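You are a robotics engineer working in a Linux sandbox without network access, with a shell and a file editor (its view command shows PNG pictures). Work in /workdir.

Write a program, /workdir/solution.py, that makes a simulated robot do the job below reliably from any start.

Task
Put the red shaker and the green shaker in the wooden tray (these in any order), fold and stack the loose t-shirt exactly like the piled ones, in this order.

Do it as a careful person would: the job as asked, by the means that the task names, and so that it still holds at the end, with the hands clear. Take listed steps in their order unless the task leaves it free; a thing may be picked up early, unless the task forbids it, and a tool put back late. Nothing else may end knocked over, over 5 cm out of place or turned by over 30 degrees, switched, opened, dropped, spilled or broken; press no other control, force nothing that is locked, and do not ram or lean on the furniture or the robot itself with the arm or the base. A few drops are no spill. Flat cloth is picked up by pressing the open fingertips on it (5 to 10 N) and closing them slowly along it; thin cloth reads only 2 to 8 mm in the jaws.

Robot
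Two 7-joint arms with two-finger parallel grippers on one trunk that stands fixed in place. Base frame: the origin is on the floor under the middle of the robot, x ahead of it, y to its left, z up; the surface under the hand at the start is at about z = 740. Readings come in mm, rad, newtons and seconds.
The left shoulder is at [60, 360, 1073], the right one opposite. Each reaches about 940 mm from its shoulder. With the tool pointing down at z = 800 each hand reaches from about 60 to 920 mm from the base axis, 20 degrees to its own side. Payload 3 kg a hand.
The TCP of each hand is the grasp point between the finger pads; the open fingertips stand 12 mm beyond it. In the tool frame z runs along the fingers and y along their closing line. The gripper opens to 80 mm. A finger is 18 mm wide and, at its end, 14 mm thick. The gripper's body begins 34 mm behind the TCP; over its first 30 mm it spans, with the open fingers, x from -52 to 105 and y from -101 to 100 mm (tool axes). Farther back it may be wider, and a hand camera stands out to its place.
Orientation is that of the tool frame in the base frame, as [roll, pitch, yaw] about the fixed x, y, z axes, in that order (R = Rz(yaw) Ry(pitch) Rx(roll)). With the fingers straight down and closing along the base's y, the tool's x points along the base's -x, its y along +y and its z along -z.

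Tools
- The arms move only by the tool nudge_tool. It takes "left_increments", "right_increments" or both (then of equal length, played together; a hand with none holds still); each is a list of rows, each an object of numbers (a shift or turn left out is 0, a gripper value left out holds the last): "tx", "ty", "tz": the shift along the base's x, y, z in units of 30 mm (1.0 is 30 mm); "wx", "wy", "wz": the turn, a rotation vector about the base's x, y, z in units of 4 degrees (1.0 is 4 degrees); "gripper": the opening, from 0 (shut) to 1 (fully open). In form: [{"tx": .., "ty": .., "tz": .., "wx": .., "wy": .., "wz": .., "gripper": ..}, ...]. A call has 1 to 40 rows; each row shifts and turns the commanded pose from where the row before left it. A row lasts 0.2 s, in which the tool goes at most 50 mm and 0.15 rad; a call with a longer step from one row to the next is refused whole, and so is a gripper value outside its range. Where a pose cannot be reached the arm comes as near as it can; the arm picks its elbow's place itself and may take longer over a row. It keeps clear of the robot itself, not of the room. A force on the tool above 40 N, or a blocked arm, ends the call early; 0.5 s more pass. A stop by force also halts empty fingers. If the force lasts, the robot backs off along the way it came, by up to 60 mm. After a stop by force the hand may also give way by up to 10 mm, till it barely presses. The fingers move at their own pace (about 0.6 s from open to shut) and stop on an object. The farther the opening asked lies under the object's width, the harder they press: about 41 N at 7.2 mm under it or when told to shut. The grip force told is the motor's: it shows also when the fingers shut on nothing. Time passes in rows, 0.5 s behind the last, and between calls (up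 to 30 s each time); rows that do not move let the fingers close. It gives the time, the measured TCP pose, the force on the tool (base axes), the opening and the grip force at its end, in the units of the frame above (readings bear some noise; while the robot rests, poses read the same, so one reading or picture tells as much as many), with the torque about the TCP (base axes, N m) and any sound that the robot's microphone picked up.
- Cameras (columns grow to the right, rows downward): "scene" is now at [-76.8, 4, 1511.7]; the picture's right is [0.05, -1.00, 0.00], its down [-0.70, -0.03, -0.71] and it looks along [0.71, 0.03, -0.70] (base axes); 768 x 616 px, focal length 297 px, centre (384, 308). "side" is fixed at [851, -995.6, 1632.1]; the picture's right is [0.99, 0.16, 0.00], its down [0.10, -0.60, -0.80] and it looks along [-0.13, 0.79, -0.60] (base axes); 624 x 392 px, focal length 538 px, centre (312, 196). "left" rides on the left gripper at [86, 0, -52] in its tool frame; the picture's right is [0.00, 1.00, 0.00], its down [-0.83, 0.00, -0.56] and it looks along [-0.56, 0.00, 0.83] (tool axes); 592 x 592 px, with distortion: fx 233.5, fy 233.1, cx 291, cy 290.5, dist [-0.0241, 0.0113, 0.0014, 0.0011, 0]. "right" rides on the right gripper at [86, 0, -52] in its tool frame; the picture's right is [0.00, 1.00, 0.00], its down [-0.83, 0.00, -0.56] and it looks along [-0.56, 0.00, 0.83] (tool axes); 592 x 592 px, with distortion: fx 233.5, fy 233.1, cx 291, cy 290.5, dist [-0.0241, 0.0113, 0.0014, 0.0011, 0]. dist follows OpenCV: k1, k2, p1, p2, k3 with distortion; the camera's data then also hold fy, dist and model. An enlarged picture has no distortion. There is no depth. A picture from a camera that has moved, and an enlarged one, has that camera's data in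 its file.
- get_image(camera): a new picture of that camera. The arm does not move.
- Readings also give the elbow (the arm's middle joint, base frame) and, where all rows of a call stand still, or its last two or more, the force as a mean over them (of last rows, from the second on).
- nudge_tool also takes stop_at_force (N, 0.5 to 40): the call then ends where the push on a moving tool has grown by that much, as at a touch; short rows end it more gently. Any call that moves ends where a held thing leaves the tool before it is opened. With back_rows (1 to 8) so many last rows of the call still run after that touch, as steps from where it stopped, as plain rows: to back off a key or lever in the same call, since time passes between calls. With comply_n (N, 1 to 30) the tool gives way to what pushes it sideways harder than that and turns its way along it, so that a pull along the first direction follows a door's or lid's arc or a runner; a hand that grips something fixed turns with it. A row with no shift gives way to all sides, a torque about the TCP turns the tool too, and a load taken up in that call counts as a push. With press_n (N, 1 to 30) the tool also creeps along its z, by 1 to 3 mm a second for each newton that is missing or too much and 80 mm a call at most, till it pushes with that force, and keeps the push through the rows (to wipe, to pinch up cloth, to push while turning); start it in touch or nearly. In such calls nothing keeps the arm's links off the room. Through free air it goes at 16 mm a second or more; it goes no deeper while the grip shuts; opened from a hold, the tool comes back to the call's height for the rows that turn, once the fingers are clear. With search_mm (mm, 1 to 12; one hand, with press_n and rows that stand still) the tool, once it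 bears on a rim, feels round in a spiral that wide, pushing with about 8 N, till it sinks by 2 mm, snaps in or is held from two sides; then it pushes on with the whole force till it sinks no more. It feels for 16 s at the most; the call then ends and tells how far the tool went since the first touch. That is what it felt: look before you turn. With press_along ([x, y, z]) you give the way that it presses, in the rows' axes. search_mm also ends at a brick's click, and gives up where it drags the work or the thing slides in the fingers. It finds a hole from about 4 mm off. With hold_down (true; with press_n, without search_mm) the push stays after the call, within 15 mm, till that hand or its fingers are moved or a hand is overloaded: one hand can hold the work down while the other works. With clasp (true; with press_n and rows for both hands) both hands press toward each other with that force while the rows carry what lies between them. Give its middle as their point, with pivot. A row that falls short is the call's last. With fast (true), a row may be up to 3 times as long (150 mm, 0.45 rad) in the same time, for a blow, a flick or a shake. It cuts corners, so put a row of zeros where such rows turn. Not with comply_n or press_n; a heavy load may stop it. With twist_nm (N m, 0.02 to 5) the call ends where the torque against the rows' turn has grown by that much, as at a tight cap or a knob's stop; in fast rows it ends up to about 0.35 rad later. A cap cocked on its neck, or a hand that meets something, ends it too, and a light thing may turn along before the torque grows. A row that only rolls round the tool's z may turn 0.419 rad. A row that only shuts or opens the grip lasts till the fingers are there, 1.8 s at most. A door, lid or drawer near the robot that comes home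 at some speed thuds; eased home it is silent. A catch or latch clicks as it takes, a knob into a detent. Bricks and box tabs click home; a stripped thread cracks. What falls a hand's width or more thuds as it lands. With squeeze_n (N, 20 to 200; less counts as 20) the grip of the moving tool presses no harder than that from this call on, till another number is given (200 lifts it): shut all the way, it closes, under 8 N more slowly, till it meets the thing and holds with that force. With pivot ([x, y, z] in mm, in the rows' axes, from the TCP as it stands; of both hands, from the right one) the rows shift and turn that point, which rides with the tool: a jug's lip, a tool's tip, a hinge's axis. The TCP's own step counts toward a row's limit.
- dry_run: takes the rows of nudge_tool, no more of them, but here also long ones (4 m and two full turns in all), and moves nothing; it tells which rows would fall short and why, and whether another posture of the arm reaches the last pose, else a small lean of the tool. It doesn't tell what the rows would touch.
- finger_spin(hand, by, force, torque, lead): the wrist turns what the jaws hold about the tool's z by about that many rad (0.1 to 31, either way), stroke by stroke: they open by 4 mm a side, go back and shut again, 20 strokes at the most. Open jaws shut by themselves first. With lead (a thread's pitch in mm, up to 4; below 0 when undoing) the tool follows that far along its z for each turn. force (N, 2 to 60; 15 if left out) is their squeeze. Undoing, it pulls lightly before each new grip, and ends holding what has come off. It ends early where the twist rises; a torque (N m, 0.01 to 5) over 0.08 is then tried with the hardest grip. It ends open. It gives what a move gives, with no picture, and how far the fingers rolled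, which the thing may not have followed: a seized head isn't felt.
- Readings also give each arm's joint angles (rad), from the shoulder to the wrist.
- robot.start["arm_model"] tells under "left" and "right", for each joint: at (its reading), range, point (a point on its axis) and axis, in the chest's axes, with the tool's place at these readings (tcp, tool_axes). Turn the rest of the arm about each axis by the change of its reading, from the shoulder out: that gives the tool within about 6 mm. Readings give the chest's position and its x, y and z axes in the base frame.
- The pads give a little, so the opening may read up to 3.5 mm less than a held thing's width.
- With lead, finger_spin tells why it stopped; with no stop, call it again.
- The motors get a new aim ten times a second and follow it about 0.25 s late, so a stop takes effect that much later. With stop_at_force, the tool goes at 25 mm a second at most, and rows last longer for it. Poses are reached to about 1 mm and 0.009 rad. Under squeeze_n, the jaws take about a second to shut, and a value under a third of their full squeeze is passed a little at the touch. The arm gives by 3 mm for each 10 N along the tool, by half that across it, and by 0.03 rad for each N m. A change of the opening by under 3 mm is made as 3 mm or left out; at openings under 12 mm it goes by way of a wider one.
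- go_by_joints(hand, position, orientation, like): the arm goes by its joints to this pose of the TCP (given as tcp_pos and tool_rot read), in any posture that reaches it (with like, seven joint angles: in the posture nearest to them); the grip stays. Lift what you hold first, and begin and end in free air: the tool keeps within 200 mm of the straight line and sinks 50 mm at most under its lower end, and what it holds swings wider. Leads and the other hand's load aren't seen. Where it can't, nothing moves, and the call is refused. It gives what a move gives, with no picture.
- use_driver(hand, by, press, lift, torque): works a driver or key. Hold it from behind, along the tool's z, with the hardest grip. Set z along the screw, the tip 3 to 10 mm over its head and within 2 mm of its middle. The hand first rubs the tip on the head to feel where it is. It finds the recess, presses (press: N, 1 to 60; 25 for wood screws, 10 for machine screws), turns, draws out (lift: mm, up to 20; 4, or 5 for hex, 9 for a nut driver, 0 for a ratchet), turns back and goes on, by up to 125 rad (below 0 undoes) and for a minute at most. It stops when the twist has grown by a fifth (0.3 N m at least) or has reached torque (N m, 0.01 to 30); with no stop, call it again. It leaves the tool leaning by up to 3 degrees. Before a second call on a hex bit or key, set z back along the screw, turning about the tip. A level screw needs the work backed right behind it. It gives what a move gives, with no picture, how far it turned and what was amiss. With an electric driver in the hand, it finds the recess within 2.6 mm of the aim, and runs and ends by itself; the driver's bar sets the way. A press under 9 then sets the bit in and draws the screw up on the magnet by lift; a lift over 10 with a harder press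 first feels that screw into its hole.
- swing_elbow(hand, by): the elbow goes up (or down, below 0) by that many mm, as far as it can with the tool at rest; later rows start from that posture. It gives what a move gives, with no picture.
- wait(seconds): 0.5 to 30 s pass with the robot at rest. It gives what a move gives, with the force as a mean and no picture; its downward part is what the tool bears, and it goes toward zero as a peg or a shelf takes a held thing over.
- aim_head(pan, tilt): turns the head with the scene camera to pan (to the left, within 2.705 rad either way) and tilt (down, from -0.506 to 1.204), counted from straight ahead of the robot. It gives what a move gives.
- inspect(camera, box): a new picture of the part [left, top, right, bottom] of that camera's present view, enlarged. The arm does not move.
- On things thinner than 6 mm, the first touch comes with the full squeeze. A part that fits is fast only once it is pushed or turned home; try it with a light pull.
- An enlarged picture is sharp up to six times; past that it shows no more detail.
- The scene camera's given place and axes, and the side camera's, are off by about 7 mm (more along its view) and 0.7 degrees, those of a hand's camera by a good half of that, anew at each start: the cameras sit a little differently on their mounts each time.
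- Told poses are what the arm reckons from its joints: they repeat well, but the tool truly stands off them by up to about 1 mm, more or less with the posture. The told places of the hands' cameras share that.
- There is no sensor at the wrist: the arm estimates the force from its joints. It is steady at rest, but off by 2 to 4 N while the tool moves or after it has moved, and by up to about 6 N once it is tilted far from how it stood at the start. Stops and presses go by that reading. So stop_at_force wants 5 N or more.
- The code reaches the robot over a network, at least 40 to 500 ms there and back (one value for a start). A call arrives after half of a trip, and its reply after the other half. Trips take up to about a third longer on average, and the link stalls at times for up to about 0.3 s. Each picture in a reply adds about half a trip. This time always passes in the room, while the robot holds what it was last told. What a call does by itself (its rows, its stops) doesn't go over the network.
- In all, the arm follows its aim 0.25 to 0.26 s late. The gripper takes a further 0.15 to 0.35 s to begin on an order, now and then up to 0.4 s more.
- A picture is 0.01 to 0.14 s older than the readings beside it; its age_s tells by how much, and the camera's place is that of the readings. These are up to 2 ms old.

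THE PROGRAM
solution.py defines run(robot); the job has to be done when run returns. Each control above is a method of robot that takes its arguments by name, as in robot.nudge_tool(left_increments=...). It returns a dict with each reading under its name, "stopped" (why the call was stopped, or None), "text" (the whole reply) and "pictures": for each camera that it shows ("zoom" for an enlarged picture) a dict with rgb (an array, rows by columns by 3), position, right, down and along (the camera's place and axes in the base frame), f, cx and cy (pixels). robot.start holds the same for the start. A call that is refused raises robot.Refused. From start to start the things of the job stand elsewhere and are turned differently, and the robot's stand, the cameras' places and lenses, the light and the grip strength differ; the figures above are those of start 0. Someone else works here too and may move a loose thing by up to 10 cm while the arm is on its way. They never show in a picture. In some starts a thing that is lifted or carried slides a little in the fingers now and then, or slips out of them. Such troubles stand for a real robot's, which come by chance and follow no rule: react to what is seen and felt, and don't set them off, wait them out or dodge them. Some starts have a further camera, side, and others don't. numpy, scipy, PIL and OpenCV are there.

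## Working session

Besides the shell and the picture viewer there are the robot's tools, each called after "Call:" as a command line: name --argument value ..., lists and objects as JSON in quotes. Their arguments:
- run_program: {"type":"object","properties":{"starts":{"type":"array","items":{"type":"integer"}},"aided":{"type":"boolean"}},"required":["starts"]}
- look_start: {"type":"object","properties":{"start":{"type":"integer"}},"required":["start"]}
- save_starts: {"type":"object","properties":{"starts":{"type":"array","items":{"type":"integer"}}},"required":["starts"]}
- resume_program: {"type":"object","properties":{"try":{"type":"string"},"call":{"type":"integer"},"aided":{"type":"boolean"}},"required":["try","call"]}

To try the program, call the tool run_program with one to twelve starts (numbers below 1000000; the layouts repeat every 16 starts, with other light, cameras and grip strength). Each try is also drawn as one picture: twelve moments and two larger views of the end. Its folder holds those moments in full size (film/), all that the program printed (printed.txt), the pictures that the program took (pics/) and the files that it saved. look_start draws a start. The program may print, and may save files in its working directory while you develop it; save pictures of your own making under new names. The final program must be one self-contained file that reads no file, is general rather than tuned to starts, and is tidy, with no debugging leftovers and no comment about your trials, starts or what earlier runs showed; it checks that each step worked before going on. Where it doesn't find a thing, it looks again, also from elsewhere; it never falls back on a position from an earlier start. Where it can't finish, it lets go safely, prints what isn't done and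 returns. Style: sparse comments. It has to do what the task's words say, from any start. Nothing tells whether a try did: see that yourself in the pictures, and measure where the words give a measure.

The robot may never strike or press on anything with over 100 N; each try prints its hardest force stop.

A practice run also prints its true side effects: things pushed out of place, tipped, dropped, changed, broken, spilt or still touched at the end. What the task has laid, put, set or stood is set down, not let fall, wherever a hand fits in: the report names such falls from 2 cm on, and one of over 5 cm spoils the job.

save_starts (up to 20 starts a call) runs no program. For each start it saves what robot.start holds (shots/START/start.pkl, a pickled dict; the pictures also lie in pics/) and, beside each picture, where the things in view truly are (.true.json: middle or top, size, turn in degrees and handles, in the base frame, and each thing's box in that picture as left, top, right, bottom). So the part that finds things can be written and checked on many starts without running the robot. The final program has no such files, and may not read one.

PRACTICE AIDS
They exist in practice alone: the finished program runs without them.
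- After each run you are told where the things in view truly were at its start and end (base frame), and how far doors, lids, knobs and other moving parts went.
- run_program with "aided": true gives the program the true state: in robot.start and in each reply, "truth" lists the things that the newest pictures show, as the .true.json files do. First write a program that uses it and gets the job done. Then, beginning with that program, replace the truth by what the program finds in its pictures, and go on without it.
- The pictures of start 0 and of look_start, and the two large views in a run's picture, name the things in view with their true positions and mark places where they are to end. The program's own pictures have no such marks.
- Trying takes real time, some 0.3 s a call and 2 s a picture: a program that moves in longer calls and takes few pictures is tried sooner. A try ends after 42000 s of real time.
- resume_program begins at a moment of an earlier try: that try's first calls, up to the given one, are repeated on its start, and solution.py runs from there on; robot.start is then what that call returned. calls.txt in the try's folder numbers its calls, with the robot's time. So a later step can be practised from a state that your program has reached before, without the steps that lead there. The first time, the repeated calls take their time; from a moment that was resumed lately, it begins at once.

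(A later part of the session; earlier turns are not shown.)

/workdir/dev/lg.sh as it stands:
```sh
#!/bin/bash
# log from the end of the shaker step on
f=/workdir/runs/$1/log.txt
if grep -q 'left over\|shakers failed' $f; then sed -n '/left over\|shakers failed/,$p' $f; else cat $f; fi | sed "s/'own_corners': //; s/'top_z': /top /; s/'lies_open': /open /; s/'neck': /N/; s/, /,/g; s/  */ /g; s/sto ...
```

Call:
run_program --starts '[0,3,4,5,6,15]' --aided true

```text
start 0: the program ran to its end; ended at 411 s after 150 calls; force stops 0; side effects: none; picture: runs/009_start0/film.png
truly, at the start (base frame, mm): red shaker middle [539.0, -12.0, 760.0], turned 141.0 degrees; shaker tray top [905.0, -132.0, 745.0], turned -62.0 degrees; green shaker middle [770.0, -20.0, 760.0], turned 61.0 degrees; yellow t-shirt middle [730.0, 176.0, 766.0], its own corners (two of the hem, then the upper outer ends) [[747.0, 167.0, 741.0], [721.0, 229.0, 741.0], [704.0, 268.0, 745.0], [786.0, 95.0, 741.0]], the middle of its top edge [745.0, 290.0, 741.0], 24% lying open; folded yellow t-shirt middle [599.0, -230.0, 771.0], turned -94.0 degrees; folded yellow t-shirt middle [609.0, -231.0, 750.0], turned -97.0 degrees; pickup ring middle [625.0, -435.0, 744.0], turned -90.0 degrees; tension nut middle [599.0, 599.0, 818.0], turned -90.0 degrees
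truly, at the end (base frame, mm): red shaker middle [898.0, -157.0, 764.0], turned 114.0 degrees; shaker tray top [906.0, -132.0, 745.0], turned -63.0 degrees; green shaker middle [906.0, -99.0, 764.0], turned 136.0 degrees; yellow t-shirt middle [569.0, 279.0, 754.0], its own corners (two of the hem, then the upper outer ends) [[611.0, 359.0, 777.0], [477.0, 348.0, 772.0], [622.0, 311.0, 746.0], [527.0, 293.0, 760.0]], the middle of its top edge [559.0, 393.0, 742.0], 28% lying open; tension nut middle [599.0, 599.0, 818.0], turned -90.0 degrees
truly, parts that move: second window handle turns from 0 (shut) to 90 (open) degrees: 0 at the start, 0 to 0 on the way, 0 at the end
Trouble('the t-shirt could not be folded')

start 3: the program ran to its end; ended at 358 s after 158 calls; force stops 0; side effects: none; picture: runs/009_start3/film.png
truly, at the start (base frame, mm): red shaker middle [497.0, -142.0, 760.0], turned 154.0 degrees; shaker tray top [827.0, -291.0, 745.0], turned -76.0 degrees; green shaker middle [594.0, -185.0, 760.0], turned 96.0 degrees; yellow t-shirt middle [594.0, -24.0, 766.0], its own corners (two of the hem, then the upper outer ends) [[611.0, -33.0, 741.0], [582.0, 28.0, 741.0], [563.0, 65.0, 745.0], [653.0, -103.0, 741.0]], the middle of its top edge [603.0, 90.0, 741.0], 24% lying open; folded yellow t-shirt middle [546.0, -404.0, 771.0], turned -89.0 degrees; tension nut middle [549.0, 449.0, 818.0], turned -90.0 degrees; folded yellow t-shirt middle [556.0, -400.0, 750.0], turned -91.0 degrees; drum hoop middle [610.0, 535.0, 806.0], turned -90.0 degrees; pickup ring middle [575.0, -585.0, 744.0], turned -90.0 degrees; mesh head middle [599.0, 535.0, 800.0], turned -90.0 degrees
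truly, at the end (base frame, mm): red shaker middle [823.0, -258.0, 764.0], turned 16.0 degrees; shaker tray top [827.0, -291.0, 745.0], turned -76.0 degrees; green shaker middle [846.0, -303.0, 764.0], turned 86.0 degrees; yellow t-shirt middle [527.0, 54.0, 752.0], its own corners (two of the hem, then the upper outer ends) [[690.0, 26.0, 744.0], [615.0, 206.0, 742.0], [600.0, 125.0, 759.0], [443.0, -156.0, 749.0]], the middle of its top edge [565.0, 22.0, 742.0], 49% lying open; tension nut middle [549.0, 449.0, 818.0], turned -90.0 degrees; drum hoop middle [610.0, 535.0, 806.0], turned -90.0 degrees; mesh head middle [599.0, 535.0, 800.0], turned -90.0 degrees; scrap tray middle [524.0, 735.0, 755.0], turned -90.0 degrees; pickup ring middle [575.0, -585.0, 744.0], turned -90.0 degrees
truly, parts that move: second window handle turns from 0 (shut) to 90 (open) degrees: 0 at the start, 0 to 0 on the way, 0 at the end
Trouble('the t-shirt could not be folded')

start 4: the program ran to its end; ended at 384 s after 143 calls; force stops 1, the hardest at 40 N; side effects: none; picture: runs/009_start4/film.png
truly, at the start (base frame, mm): red shaker middle [440.0, -247.0, 760.0], turned 49.0 degrees; shaker tray top [828.0, -458.0, 745.0], turned -97.0 degrees; green shaker middle [636.0, -346.0, 760.0], turned 76.0 degrees; yellow t-shirt middle [580.0, -176.0, 766.0], its own corners (two of the hem, then the upper outer ends) [[599.0, -180.0, 741.0], [555.0, -129.0, 741.0], [527.0, -98.0, 745.0], [659.0, -236.0, 741.0]], the middle of its top edge [558.0, -63.0, 741.0], 24% lying open; folded yellow t-shirt middle [506.0, -555.0, 771.0], turned -89.0 degrees; folded yellow t-shirt middle [516.0, -551.0, 750.0], turned -92.0 degrees; pickup ring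 middle [525.0, -735.0, 744.0], turned -90.0 degrees; tension nut middle [499.0, 299.0, 818.0], turned -90.0 degrees; gold pickup middle [660.0, -735.0, 752.0], turned -90.0 degrees; pickup ring middle [525.0, -820.0, 744.0], turned -90.0 degrees
truly, at the end (base frame, mm): red shaker middle [817.0, -435.0, 764.0], turned 93.0 degrees; shaker tray top [828.0, -458.0, 745.0], turned -97.0 degrees; green shaker middle [840.0, -478.0, 764.0], turned 79.0 degrees; yellow t-shirt middle [491.0, -96.0, 745.0], its own corners (two of the hem, then the upper outer ends) [[607.0, -312.0, 742.0], [421.0, -322.0, 748.0], [523.0, 9.0, 753.0], [673.0, 1.0, 744.0]], the middle of its top edge [456.0, 99.0, 742.0], 71% lying open; folded yellow t-shirt middle [506.0, -555.0, 771.0], turned -89.0 degrees; scrap tray middle [474.0, 585.0, 755.0], turned -90.0 degrees; folded yellow t-shirt middle [516.0, -551.0, 750.0], turned -92.0 degrees; drum hoop middle [560.0, 385.0, 806.0], turned -90.0 degrees; pickup ring middle [525.0, -735.0, 744.0], turned -90.0 degrees; mesh head middle [549.0, 385.0, 800.0], turned -90.0 degrees
truly, parts that move: second window handle turns from 0 (shut) to 90 (open) degrees: 0 at the start, 0 to 0 on the way, 0 at the end
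Trouble('the t-shirt could not be folded')

start 5: the program ran to its end; ended at 413 s after 152 calls; force stops 0; side effects: none; picture: runs/009_start5/film.png
truly, at the start (base frame, mm): red shaker middle [553.0, 179.0, 760.0], turned 110.0 degrees; shaker tray top [850.0, -93.0, 745.0], turned -96.0 degrees; green shaker middle [665.0, 40.0, 760.0], turned -125.0 degrees; yellow t-shirt middle [692.0, 272.0, 766.0], its own corners (two of the hem, then the upper outer ends) [[707.0, 261.0, 741.0], [689.0, 325.0, 741.0], [678.0, 365.0, 745.0], [737.0, 183.0, 741.0]], the middle of its top edge [721.0, 383.0, 741.0], 24% lying open; folded yellow t-shirt middle [599.0, -139.0, 771.0], turned -90.0 degrees; folded yellow t-shirt middle [609.0, -136.0, 750.0], turned -93.0 degrees; tension nut middle [599.0, 698.0, 818.0], turned -90.0 degrees; pickup ring middle [625.0, -335.0, 744.0], turned -90.0 degrees; wooden tray middle [850.0, -93.0, 757.0], turned -96.0 degrees; drum hoop middle [660.0, 785.0, 806.0], turned -90.0 degrees; mesh head middle [649.0, 785.0, 800.0], turned -90.0 degrees
truly, at the end (base frame, mm): red shaker middle [846.0, -111.0, 764.0], turned -55.0 degrees; shaker tray top [850.0, -93.0, 745.0], turned -96.0 degrees; green shaker middle [874.0, -65.0, 764.0], turned 101.0 degrees; yellow t-shirt middle [553.0, 367.0, 749.0], its own corners (two of the hem, then the upper outer ends) [[691.0, 258.0, 742.0], [441.0, 135.0, 741.0], [687.0, 313.0, 759.0], [623.0, 546.0, 753.0]], the middle of its top edge [539.0, 508.0, 748.0], 50% lying open; tension nut middle [599.0, 698.0, 818.0], turned -90.0 degrees
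truly, parts that move: second window handle turns from 0 (shut) to 90 (open) degrees: 0 at the start, 0 to 0 on the way, 0 at the end
Trouble('the t-shirt could not be folded')

start 6: the program ran to its end; ended at 467 s after 258 calls; force stops 0; side effects: club tee is still touched; picture: runs/009_start6/film.png
truly, at the start (base frame, mm): red shaker middle [771.0, 68.0, 760.0], turned 60.0 degrees; shaker tray top [897.0, -81.0, 745.0], turned -123.0 degrees; green shaker middle [571.0, 43.0, 760.0], turned 69.0 degrees; yellow t-shirt middle [722.0, 197.0, 766.0], its own corners (two of the hem, then the upper outer ends) [[740.0, 190.0, 741.0], [706.0, 248.0, 741.0], [684.0, 284.0, 745.0], [788.0, 123.0, 741.0]], the middle of its top edge [722.0, 312.0, 741.0], 24% lying open; folded yellow t-shirt middle [599.0, -158.0, 771.0], turned -85.0 degrees; folded yellow t-shirt middle [611.0, -151.0, 750.0], turned -88.0 degrees; pickup ring middle [625.0, -335.0, 744.0], turned -90.0 degrees; pickup ring middle [625.0, -420.0, 744.0], turned -90.0 degrees; gold pickup middle [760.0, -335.0, 752.0], turned -90.0 degrees
truly, at the end (base frame, mm): red shaker middle [910.0, -98.0, 764.0], turned 160.0 degrees; shaker tray top [896.0, -80.0, 745.0], turned -124.0 degrees; green shaker middle [863.0, -92.0, 767.0], turned -130.0 degrees; yellow t-shirt middle [337.0, -556.0, 896.0], its own corners (two of the hem, then the upper outer ends) [[454.0, -563.0, 742.0], [441.0, -476.0, 743.0], [275.0, -520.0, 851.0], [317.0, -654.0, 935.0]], the middle of its top edge [302.0, -568.0, 1060.0], 19% lying open; tension nut middle [599.0, 698.0, 818.0], turned -90.0 degrees
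truly, parts that move: second window handle turns from 0 (shut) to 90 (open) degrees: 0 at the start, 0 to 0 on the way, 0 at the end
Trouble('the loose t-shirt is not in sight')

start 15: the program ran to its end; ended at 428 s after 157 calls; force stops 0; side effects: none; picture: runs/009_start15/film.png
truly, at the start (base frame, mm): red shaker middle [491.0, -185.0, 760.0], turned -65.0 degrees; shaker tray top [801.0, -275.0, 745.0], turned -95.0 degrees; green shaker middle [412.0, -153.0, 760.0], turned 4.0 degrees; yellow t-shirt middle [540.0, 32.0, 766.0], its own corners (two of the hem, then the upper outer ends) [[558.0, 26.0, 741.0], [521.0, 82.0, 741.0], [497.0, 116.0, 745.0], [610.0, -38.0, 741.0]], the middle of its top edge [533.0, 146.0, 741.0], 24% lying open; folded yellow t-shirt middle [451.0, -403.0, 771.0], turned -84.0 degrees; folded yellow t-shirt middle [463.0, -394.0, 750.0], turned -87.0 degrees; gold pickup middle [610.0, -585.0, 752.0], turned -90.0 degrees; wooden tray middle [801.0, -275.0, 757.0], turned -95.0 degrees; pickup ring middle [475.0, -585.0, 744.0], turned -90.0 degrees; tension nut middle [449.0, 449.0, 818.0], turned -90.0 degrees
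truly, at the end (base frame, mm): red shaker middle [793.0, -242.0, 764.0], turned 71.0 degrees; shaker tray top [801.0, -275.0, 745.0], turned -95.0 degrees; green shaker middle [781.0, -298.0, 764.0], turned 70.0 degrees; yellow t-shirt middle [423.0, 63.0, 746.0], its own corners (two of the hem, then the upper outer ends) [[357.0, -214.0, 761.0], [576.0, -62.0, 742.0], [493.0, 273.0, 746.0], [558.0, 33.0, 745.0]], the middle of its top edge [404.0, 243.0, 747.0], 57% lying open; tension nut middle [449.0, 449.0, 818.0], turned -90.0 degrees; drum hoop middle [510.0, 535.0, 806.0], turned -90.0 degrees; mesh head middle [499.0, 535.0, 800.0], turned -90.0 degrees; pickup ring middle [475.0, -585.0, 744.0], turned -90.0 degrees; scrap tray middle [424.0, 735.0, 755.0], turned -90.0 degrees; pickup ring middle [475.0, -670.0, 744.0], turned -90.0 degrees; folded yellow t-shirt middle [451.0, -403.0, 771.0], turned -84.0 degrees; folded yellow t-shirt middle [463.0, -394.0, 750.0], turned -87.0 degrees
truly, parts that move: second window handle turns from 0 (shut) to 90 (open) degrees: 0 at the start, 0 to 0 on the way, 0 at the end
Trouble('the t-shirt could not be folded')
```

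```bash
cd /workdir && dev/lg.sh 009_start0 230
```

```text
[109.5|319] left over []
[109.5|319] variant {'rounds': 6}
[109.5|322] p21 scene {top 813,[[747,167,741],[721,229,741],[704,268,745],[786,95,741]],open 0.24,N[745,290,741]}
[113.2|332] p22 right {top 813,[[747,167,741],[721,229,741],[704,268,745],[786,95,741]],open 0.24,N[745,290,741]}
[113.2|332] pile [ 595.44 -229.06] -0.07918109373936466 [98.88 89.67] 34.0 room -132.93357845622376 526.6468059936415 size 184.3342677357956 221.76961861990375
[117.0|342] p23 scene {top 813,[[747,167,741],[721,229,741],[704,268,745],[786,95,741]],open 0.24,N[745,290,741]}
[117.0|343] fit any score 312 origin [694.63 67.82] angle 93 matched 0.19 area 40
[123.1|360] p24 left {top 813,[[747,167,741],[721,229,741],[704,268,745],[786,95,741]],open 0.24,N[745,290,741]}
[123.1|360] tips [array([807.35, 68.44]),array([729.17, 75.83]),array([639.72,144.84]),array([626.55,226.52]),array([708.31,312.27]),array([775.01,283.17])]
[127.8|419] down l[796. 87. 756.] o50.0 f0 F[0. 1.1 5.7]
[132.1|546] shut l[796. 88. 756.] o5.2 f41 F[1.4 1.1 6.9] dz [np.float64(3.3)]
[139.1|840] p25 scene {top 903,[[676,216,758],[568,71,746],[573,82,741],[616,381,879]],open 0.26,N[605,285,742]}
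[139.1|840] ends [array([581.66, 83.94]),array([554.44,118.6 ]),array([694.32,175.79])]
[145.0|1064] down r[582. 84. 758.] o45.9 f0 F[ 0.6 -1.3 2.6]
[151.7|1317] shut r[583. 85. 756.] o7.8 f5 F[ 1.3 -1.7 6.9] dz [np.float64(3.7)]
[157.4|1526] taut 427.29605540635896 313.6636530795008 [615.87 396.65 140.42] l[ 595. 418. 1139.] o5.2 f41 F[-0.1 -1. 0.5] r[ 595. -27. 1138.] o5.5 f41 F[1.1 0.7 1.1]
[157.4|1526] touchdown 370 of 370
[168.4|1807] p26 scene {top 778,[[647,174,742],[492,-32,745],[511,-15,745],[502,398,759]],open 0.34,N[599,220,742]}
[168.4|1808] fit any score 418 origin [217.24 227. ] angle 346 matched 0.31 area 50
[174.6|1825] p27 left {top 778,[[647,174,742],[492,-32,745],[511,-15,745],[502,398,759]],open 0.34,N[599,220,742]}
[174.6|1825] tips [array([498.72,-34.24]),array([617.48, 58.11]),array([466.27,416.72]),array([651.66,176.83]),array([612.23,273.88])]
[179.4|1876] down l[504. -13. 758.] o50.0 f1 F[0.3 2.1 5.6]
[182.4|1972] shut l[504. -13. 758.] o6.7 f23 F[1. 1.3 7.2] dz [np.float64(5.4)]
[189.8|2224] p28 scene {top 900,[[709,217,746],[617,397,875],[616,408,880],[567,3,742]],open 0.32,N[672,224,742]}
[189.8|2224] ends [array([566.48, 17.28]),array([529.54, 76.23]),array([565.04,200.08]),array([700.32,217.58])]
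[194.6|2367] down r[568. 16. 758.] o45.9 f0 F[0.1 0.1 1.2]
[201.2|2565] shut r[568. 17. 755.] o4.1 f12 F[1.5 1. 7. ] dz [np.float64(2.5)]
[206.6|2760] taut 472.1412826291106 382.31815469807196 [615.87 396.65 140.42] l[ 596. 442. 1140.] o6.3 f23 F[-0.1 -1.8 -0.5] r[ 595. -50. 1140.] o4.1 f12 F[ 2. 4.1 -0.5]
[206.6|2760] touchdown 370 of 370
[217.5|2991] posture left [ 1.51 0.86 -2.43 2.5 0.53 1.39 -1.22] [-0.23 -0.68 -0.42 2.52 -0.27 1.27 -0.48]
[223.4|3009] p29 scene {top 778,[[663,201,746],[513,428,748],[506,430,746],[508,-53,747]],open 0.34,N[591,182,742]}
[223.4|3010] fit any score 402 origin [613.2 343.39] angle 219 matched 0.25 area 47
[229.6|3029] p30 left {top 778,[[663,201,746],[513,428,748],[506,430,746],[508,-53,747]],open 0.34,N[591,182,742]}
[229.6|3030] tips [array([506.9 ,-57.26]),array([469.1 , 24.51]),array([504.28,446.93]),array([667.78,195.17]),array([585.23,366.44]),array([618.31,274.1 ]),array([601.87,265.45])]
[234.6|3084] down l[506. -36. 755.] o50.0 f0 F[-0.1 0. 2.4]
[241.2|3297] shut l[506. -35. 754.] o4.8 f8 F[1.4 0.4 7. ] dz [np.float64(1.9)]
[248.8|3547] p31 scene {top 900,[[545,186,750],[634,-40,742],[574,17,741],[612,412,889]],open 0.32,N[595,256,742]}
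[248.8|3547] ends [array([646.61,-27.58]),array([590.31, 27.31]),array([706.93, 68.33]),array([559.04,198.61]),array([693.03,212.35]),array([567.8 ,248.09]),array([585. ,289.94])]
[253.6|3683] down r[646. -26. 758.] o45.9 f0 F[0.6 1.4 2.3]
[256.8|3782] shut r[647. -27. 754.] o2.6 f41 F[1.2 1.3 6.4] dz [np.float64(2.2)]
[261.3|3907] taut 489.59999999999997 424.47106717846106 [615.87 396.65 140.42] l[ 595. 451. 1140.] o4.4 f7 F[ 1.2 -1.5 1.3] r[ 595. -58. 1139.] o2.6 f41 F[1.1 2.1 1. ]
[261.3|3907] touchdown 370 of 370
[272.8|4118] p32 scene {top 768,[[666,157,742],[497,-55,742],[792,92,744],[493,450,760]],open 0.64,N[700,337,742]}
[272.8|4119] fit any score 864 origin [398.41 50.02] angle 44 matched 0.53 area 93
[272.8|4119] side 1 [0.98 0. 0. 0. ]
[272.8|4119] side -1 [0.97 0.99 0.29 1. ]
[278.6|4147] down l[732. 252. 756.] o31.4 f0 F[0.4 0.6 1.8] r[505. -39. 755.] o31.8 f0 F[3.1 0.7 4.2]
[285.2|4357] shut l[733. 252. 755.] o4.1 f7 F[ 0.1 -0.6 7.8] r[505. -40. 755.] o3.0 f40 F[1.7 1.4 7. ] dz [np.float64(2.3),np.float64(2.8)]
[285.2|4357] touchdown 400.1671338678978 of 400.1671338678978
[289.8|4483] p33 scene {top 1126,[[875,28,836],[883,-22,1109],[902,286,968],[863,345,784]],open 0.12,N[882,404,1034]}
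[289.8|4483] print share 0.01300125044964799
[289.8|4483] hanging neat False face down True 374.39964029600185 l[ 877. 367. 1121.] o3.7 f6 F[-0.3 1.6 -0.3] r[ 875. -10. 1120.] o3.0 f42 F[ 1.2 -1.7 3.3]
[293.6|4572] laid l[481. 367. 758.] o3.7 f6 F[0. 0.7 2.7] r[482. -7. 759.] o3.0 f41 F[0.2 1.5 2.9]
[300.0|4642] p34 scene {top 766,[[733,26,742],[466,-25,747],[624,291,749],[791,356,744]],open 0.78,N[543,406,742]}
[300.0|4643] fit any score 1083 origin [622.22 0.3 ] angle 102 matched 0.66 area 119
[300.0|4643] side 1 [0.28 0. 0.99 0.37]
[300.0|4643] side -1 [1. 0.99 0.93 0.96]
[305.6|4669] down l[634. 394. 755.] o31.8 f0 F[-0.2 1.7 4.7] r[709. 30. 755.] o32.2 f0 F[-1. -0.4 8.7]
[312.2|4867] shut l[634. 395. 755.] o4.1 f6 F[-1.1 0.6 6.9] r[709. 30. 755.] o2.6 f41 F[-0.3 -0.4 7.1] dz [np.float64(2.3),np.float64(2.6)]
[312.2|4867] touchdown 385.1671338678978 of 385.1671338678978
[315.5|4958] p35 scene {top 1111,[[868,-15,1079],[829,-11,864],[797,306,777],[882,315,953]],open 0.19,N[849,398,1021]}
[315.5|4958] print share 0.0
[315.5|4958] hanging neat True face down False 376.48412059495956 l[ 863. 370. 1106.] o4.1 f6 F[-0.2 1.5 1. ] r[ 860. -10. 1107.] o2.2 f42 F[ 1. -1.4 0.8]
[319.0|5037] laid l[481. 370. 759.] o4.1 f6 F[1.9 0.6 3.2] r[480. -7. 760.] o2.2 f41 F[2. 0.7 2.5]
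[326.1|5106] p36 scene {top 767,[[499,-21,747],[683,-10,742],[793,310,745],[622,317,750]],open 0.73,N[549,400,742]}
[326.1|5107] fit any score 992 origin [581.5 -16.27] angle 94 matched 0.60 area 111
[326.1|5107] side 1 [0.35 0. 0.61 0. ]
[326.1|5107] side -1 [1. 0.99 0.95 0.92]
[332.4|5145] down l[647. 375. 755.] o31.4 f0 F[1.1 0.6 3.1] r[672. 3. 756.] o31.8 f0 F[1.1 0.2 2.1]
[339.1|5271] shut l[647. 375. 755.] o4.1 f8 F[0.9 0. 7.3] r[672. 3. 755.] o4.1 f7 F[-1. -0.2 7.3] dz [np.float64(2.3),np.float64(2.4)]
[339.1|5271] touchdown 385.1671338678978 of 385.1671338678978
[343.2|5348] p37 scene {top 1106,[[903,-3,866],[868,-18,1091],[909,316,957],[815,301,782]],open 0.2,N[851,396,1010]}
[343.2|5348] print share 0.006241270694662779
[343.2|5348] hanging neat True face down True 376.8776787919968 l[ 863. 370. 1106.] o4.1 f7 F[0.1 0.5 0.1] r[ 860. -10. 1105.] o3.7 f6 F[1.6 0.2 1.9]
[346.9|5413] laid l[480. 371. 760.] o4.1 f8 F[ 1.2 -0.1 0.8] r[482. -7. 759.] o3.7 f7 F[1.4 1.2 3. ]
[353.8|5469] p38 scene {top 767,[[707,-2,742],[481,-18,746],[617,315,752],[786,314,741]],open 0.76,N[556,400,742]}
[353.8|5469] fit one side score 1072 origin [565.77 -13.42] angle 93 matched 0.79 area 115
[353.8|5469] near crease [94.61 89.57] matched 0.7867425053831962 beyond 30.591200583928
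[359.0|5497] down l[783. 306. 755.] o31.8 f0 F[0. 0.7 3.6] r[712. 12. 755.] o31.8 f0 F[-0.5 -0.3 6. ]
[365.6|5674] shut l[784. 306. 755.] o1.9 f41 F[-0.8 0.8 7.3] r[711. 12. 755.] o4.1 f6 F[0.3 0.5 6.3] dz [np.float64(2.2),np.float64(2.6)]
[365.6|5674] flaps {'left': np.float64(125.53461271660615),'right': np.float64(33.05497299920927)}
[368.9|5766] folded l[536. 294. 765.] o1.9 f41 F[3.3 1. 2.3] r[649. 8. 760.] o4.4 f6 F[ 2.5 -0.3 3.2]
[375.3|5845] p39 scene {top 772,[[633,-1,753],[494,-18,746],[625,313,751],[529,298,761]],open 0.54,N[567,399,742]}
[375.3|5846] fit strip score 1040 origin [585.15 -16.43] angle 93 matched 0.87 area 83
[375.3|5846] hem {'left': np.float64(6.234687407273501),'right': np.float64(0.41302672748211694)} matched 0.8707598037833457 beyond 15.439629673323523
[375.3|5846] edges -98.98351888765538 104.83504729839066
[383.0|5895] down l[669. 9. 758.] o36.3 f0 F[ 0.9 -0.4 0.6] r[488. -8. 758.] o36.3 f0 F[ 2.1 -1.2 2.6]
[389.6|6072] shut l[667. 8. 755.] o5.9 f5 F[2. 0.2 6.5] r[490. -8. 756.] o4.1 f41 F[ 0.7 -1.6 9.1] dz [np.float64(1.2),np.float64(2.8)]
[389.6|6072] flaps {'left': np.float64(166.99569397282275),'right': np.float64(172.81735465261414)} pull 4
[394.1|6193] folded l[648. 338. 770.] o4.1 f41 F[ 0.7 -0.6 2.2] r[472. 332. 771.] o4.1 f41 F[1.8 0.3 3.5]
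[402.5|6285] p40 scene {top 787,[[611,359,777],[477,348,772],[622,311,746],[527,293,760]],open 0.28,N[559,393,742]}
[402.5|6285] fit packet score 534 origin [564.82 -23.44] angle 92 matched 0.77 area 43
[402.5|6285] fold edge {'left': np.float64(213.79970961031924),'right': np.float64(210.3468097397921)} matched 0.7705137572740078 beyond 47.58494337666097
[402.5|6285] edges -136.41365382601595 93.00584623056997
[402.5|6285] Traceback (most recent call last):
 File "solution.py",line 1489,in run
 step.run()
 ~~~~~~~~^^
 File "solution.py",line 1191,in run
 raise Trouble('the t-shirt could not be folded')
<run_path>.Trouble: the t-shirt could not be folded

[402.5|6287] p41 scene {top 787,[[611,359,777],[477,348,772],[622,311,746],[527,293,760]],open 0.28,N[559,393,742]}
[406.9|6299] p42 right {top 787,[[611,359,777],[477,348,772],[622,311,746],[527,293,760]],open 0.28,N[559,393,742]}
```

View /workdir/runs/009_start0/film.png

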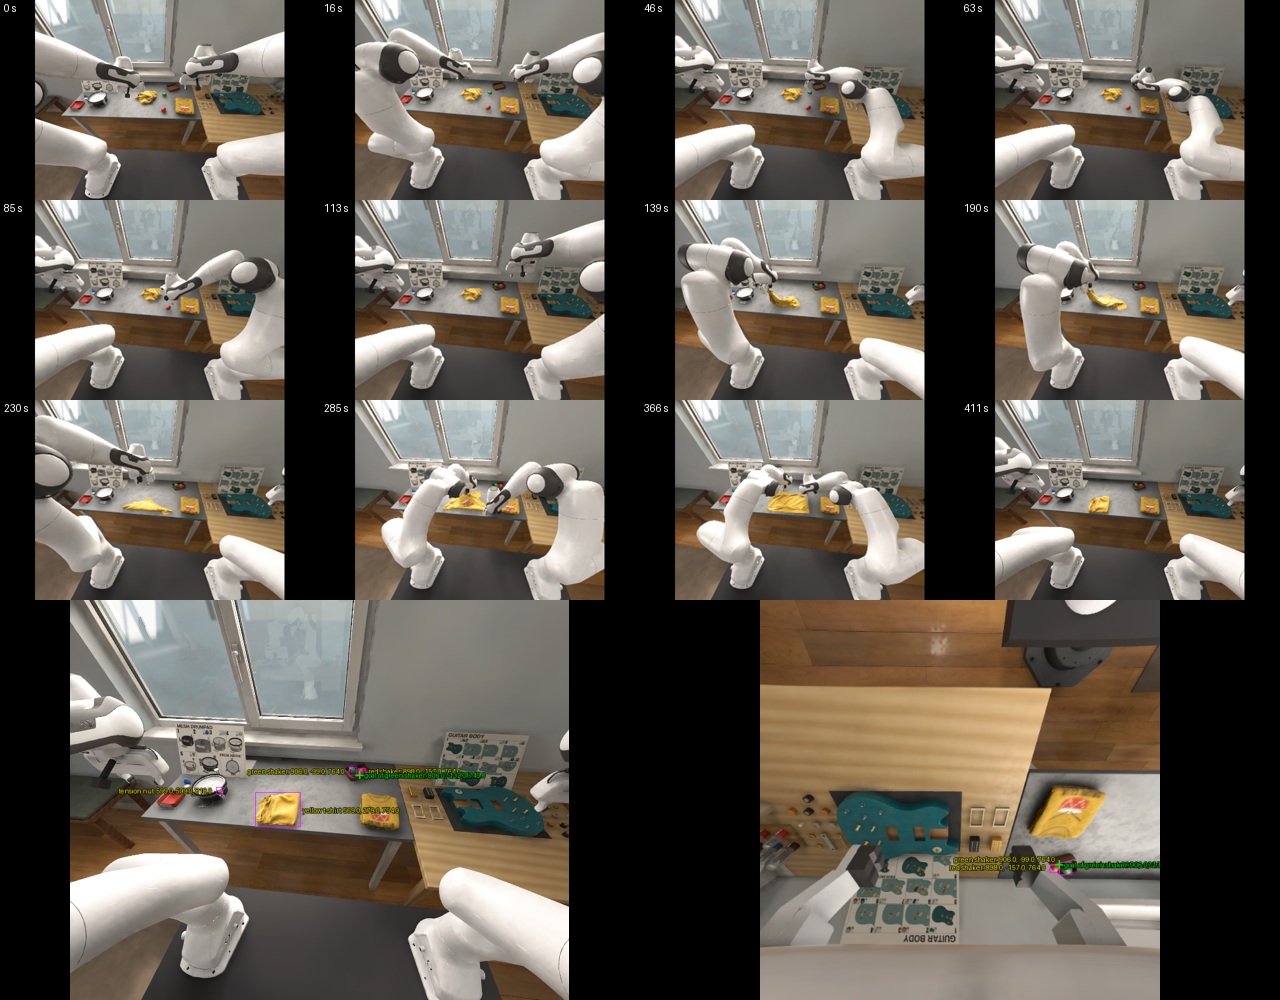

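```bash
cd /workdir && R=runs/009_start0; ls $R | head -5; python3 dev/ortho.py 3 1.1 430 -110 880 500 $R/p26.pkl $R/p29.pkl $R/p32.pkl $R/p34.pkl $R/p36.pkl $R/p38.pkl $R/p39.pkl $R/p40.pkl
```

```text
bare.png
calls.txt
film
film.png
log.txt
```

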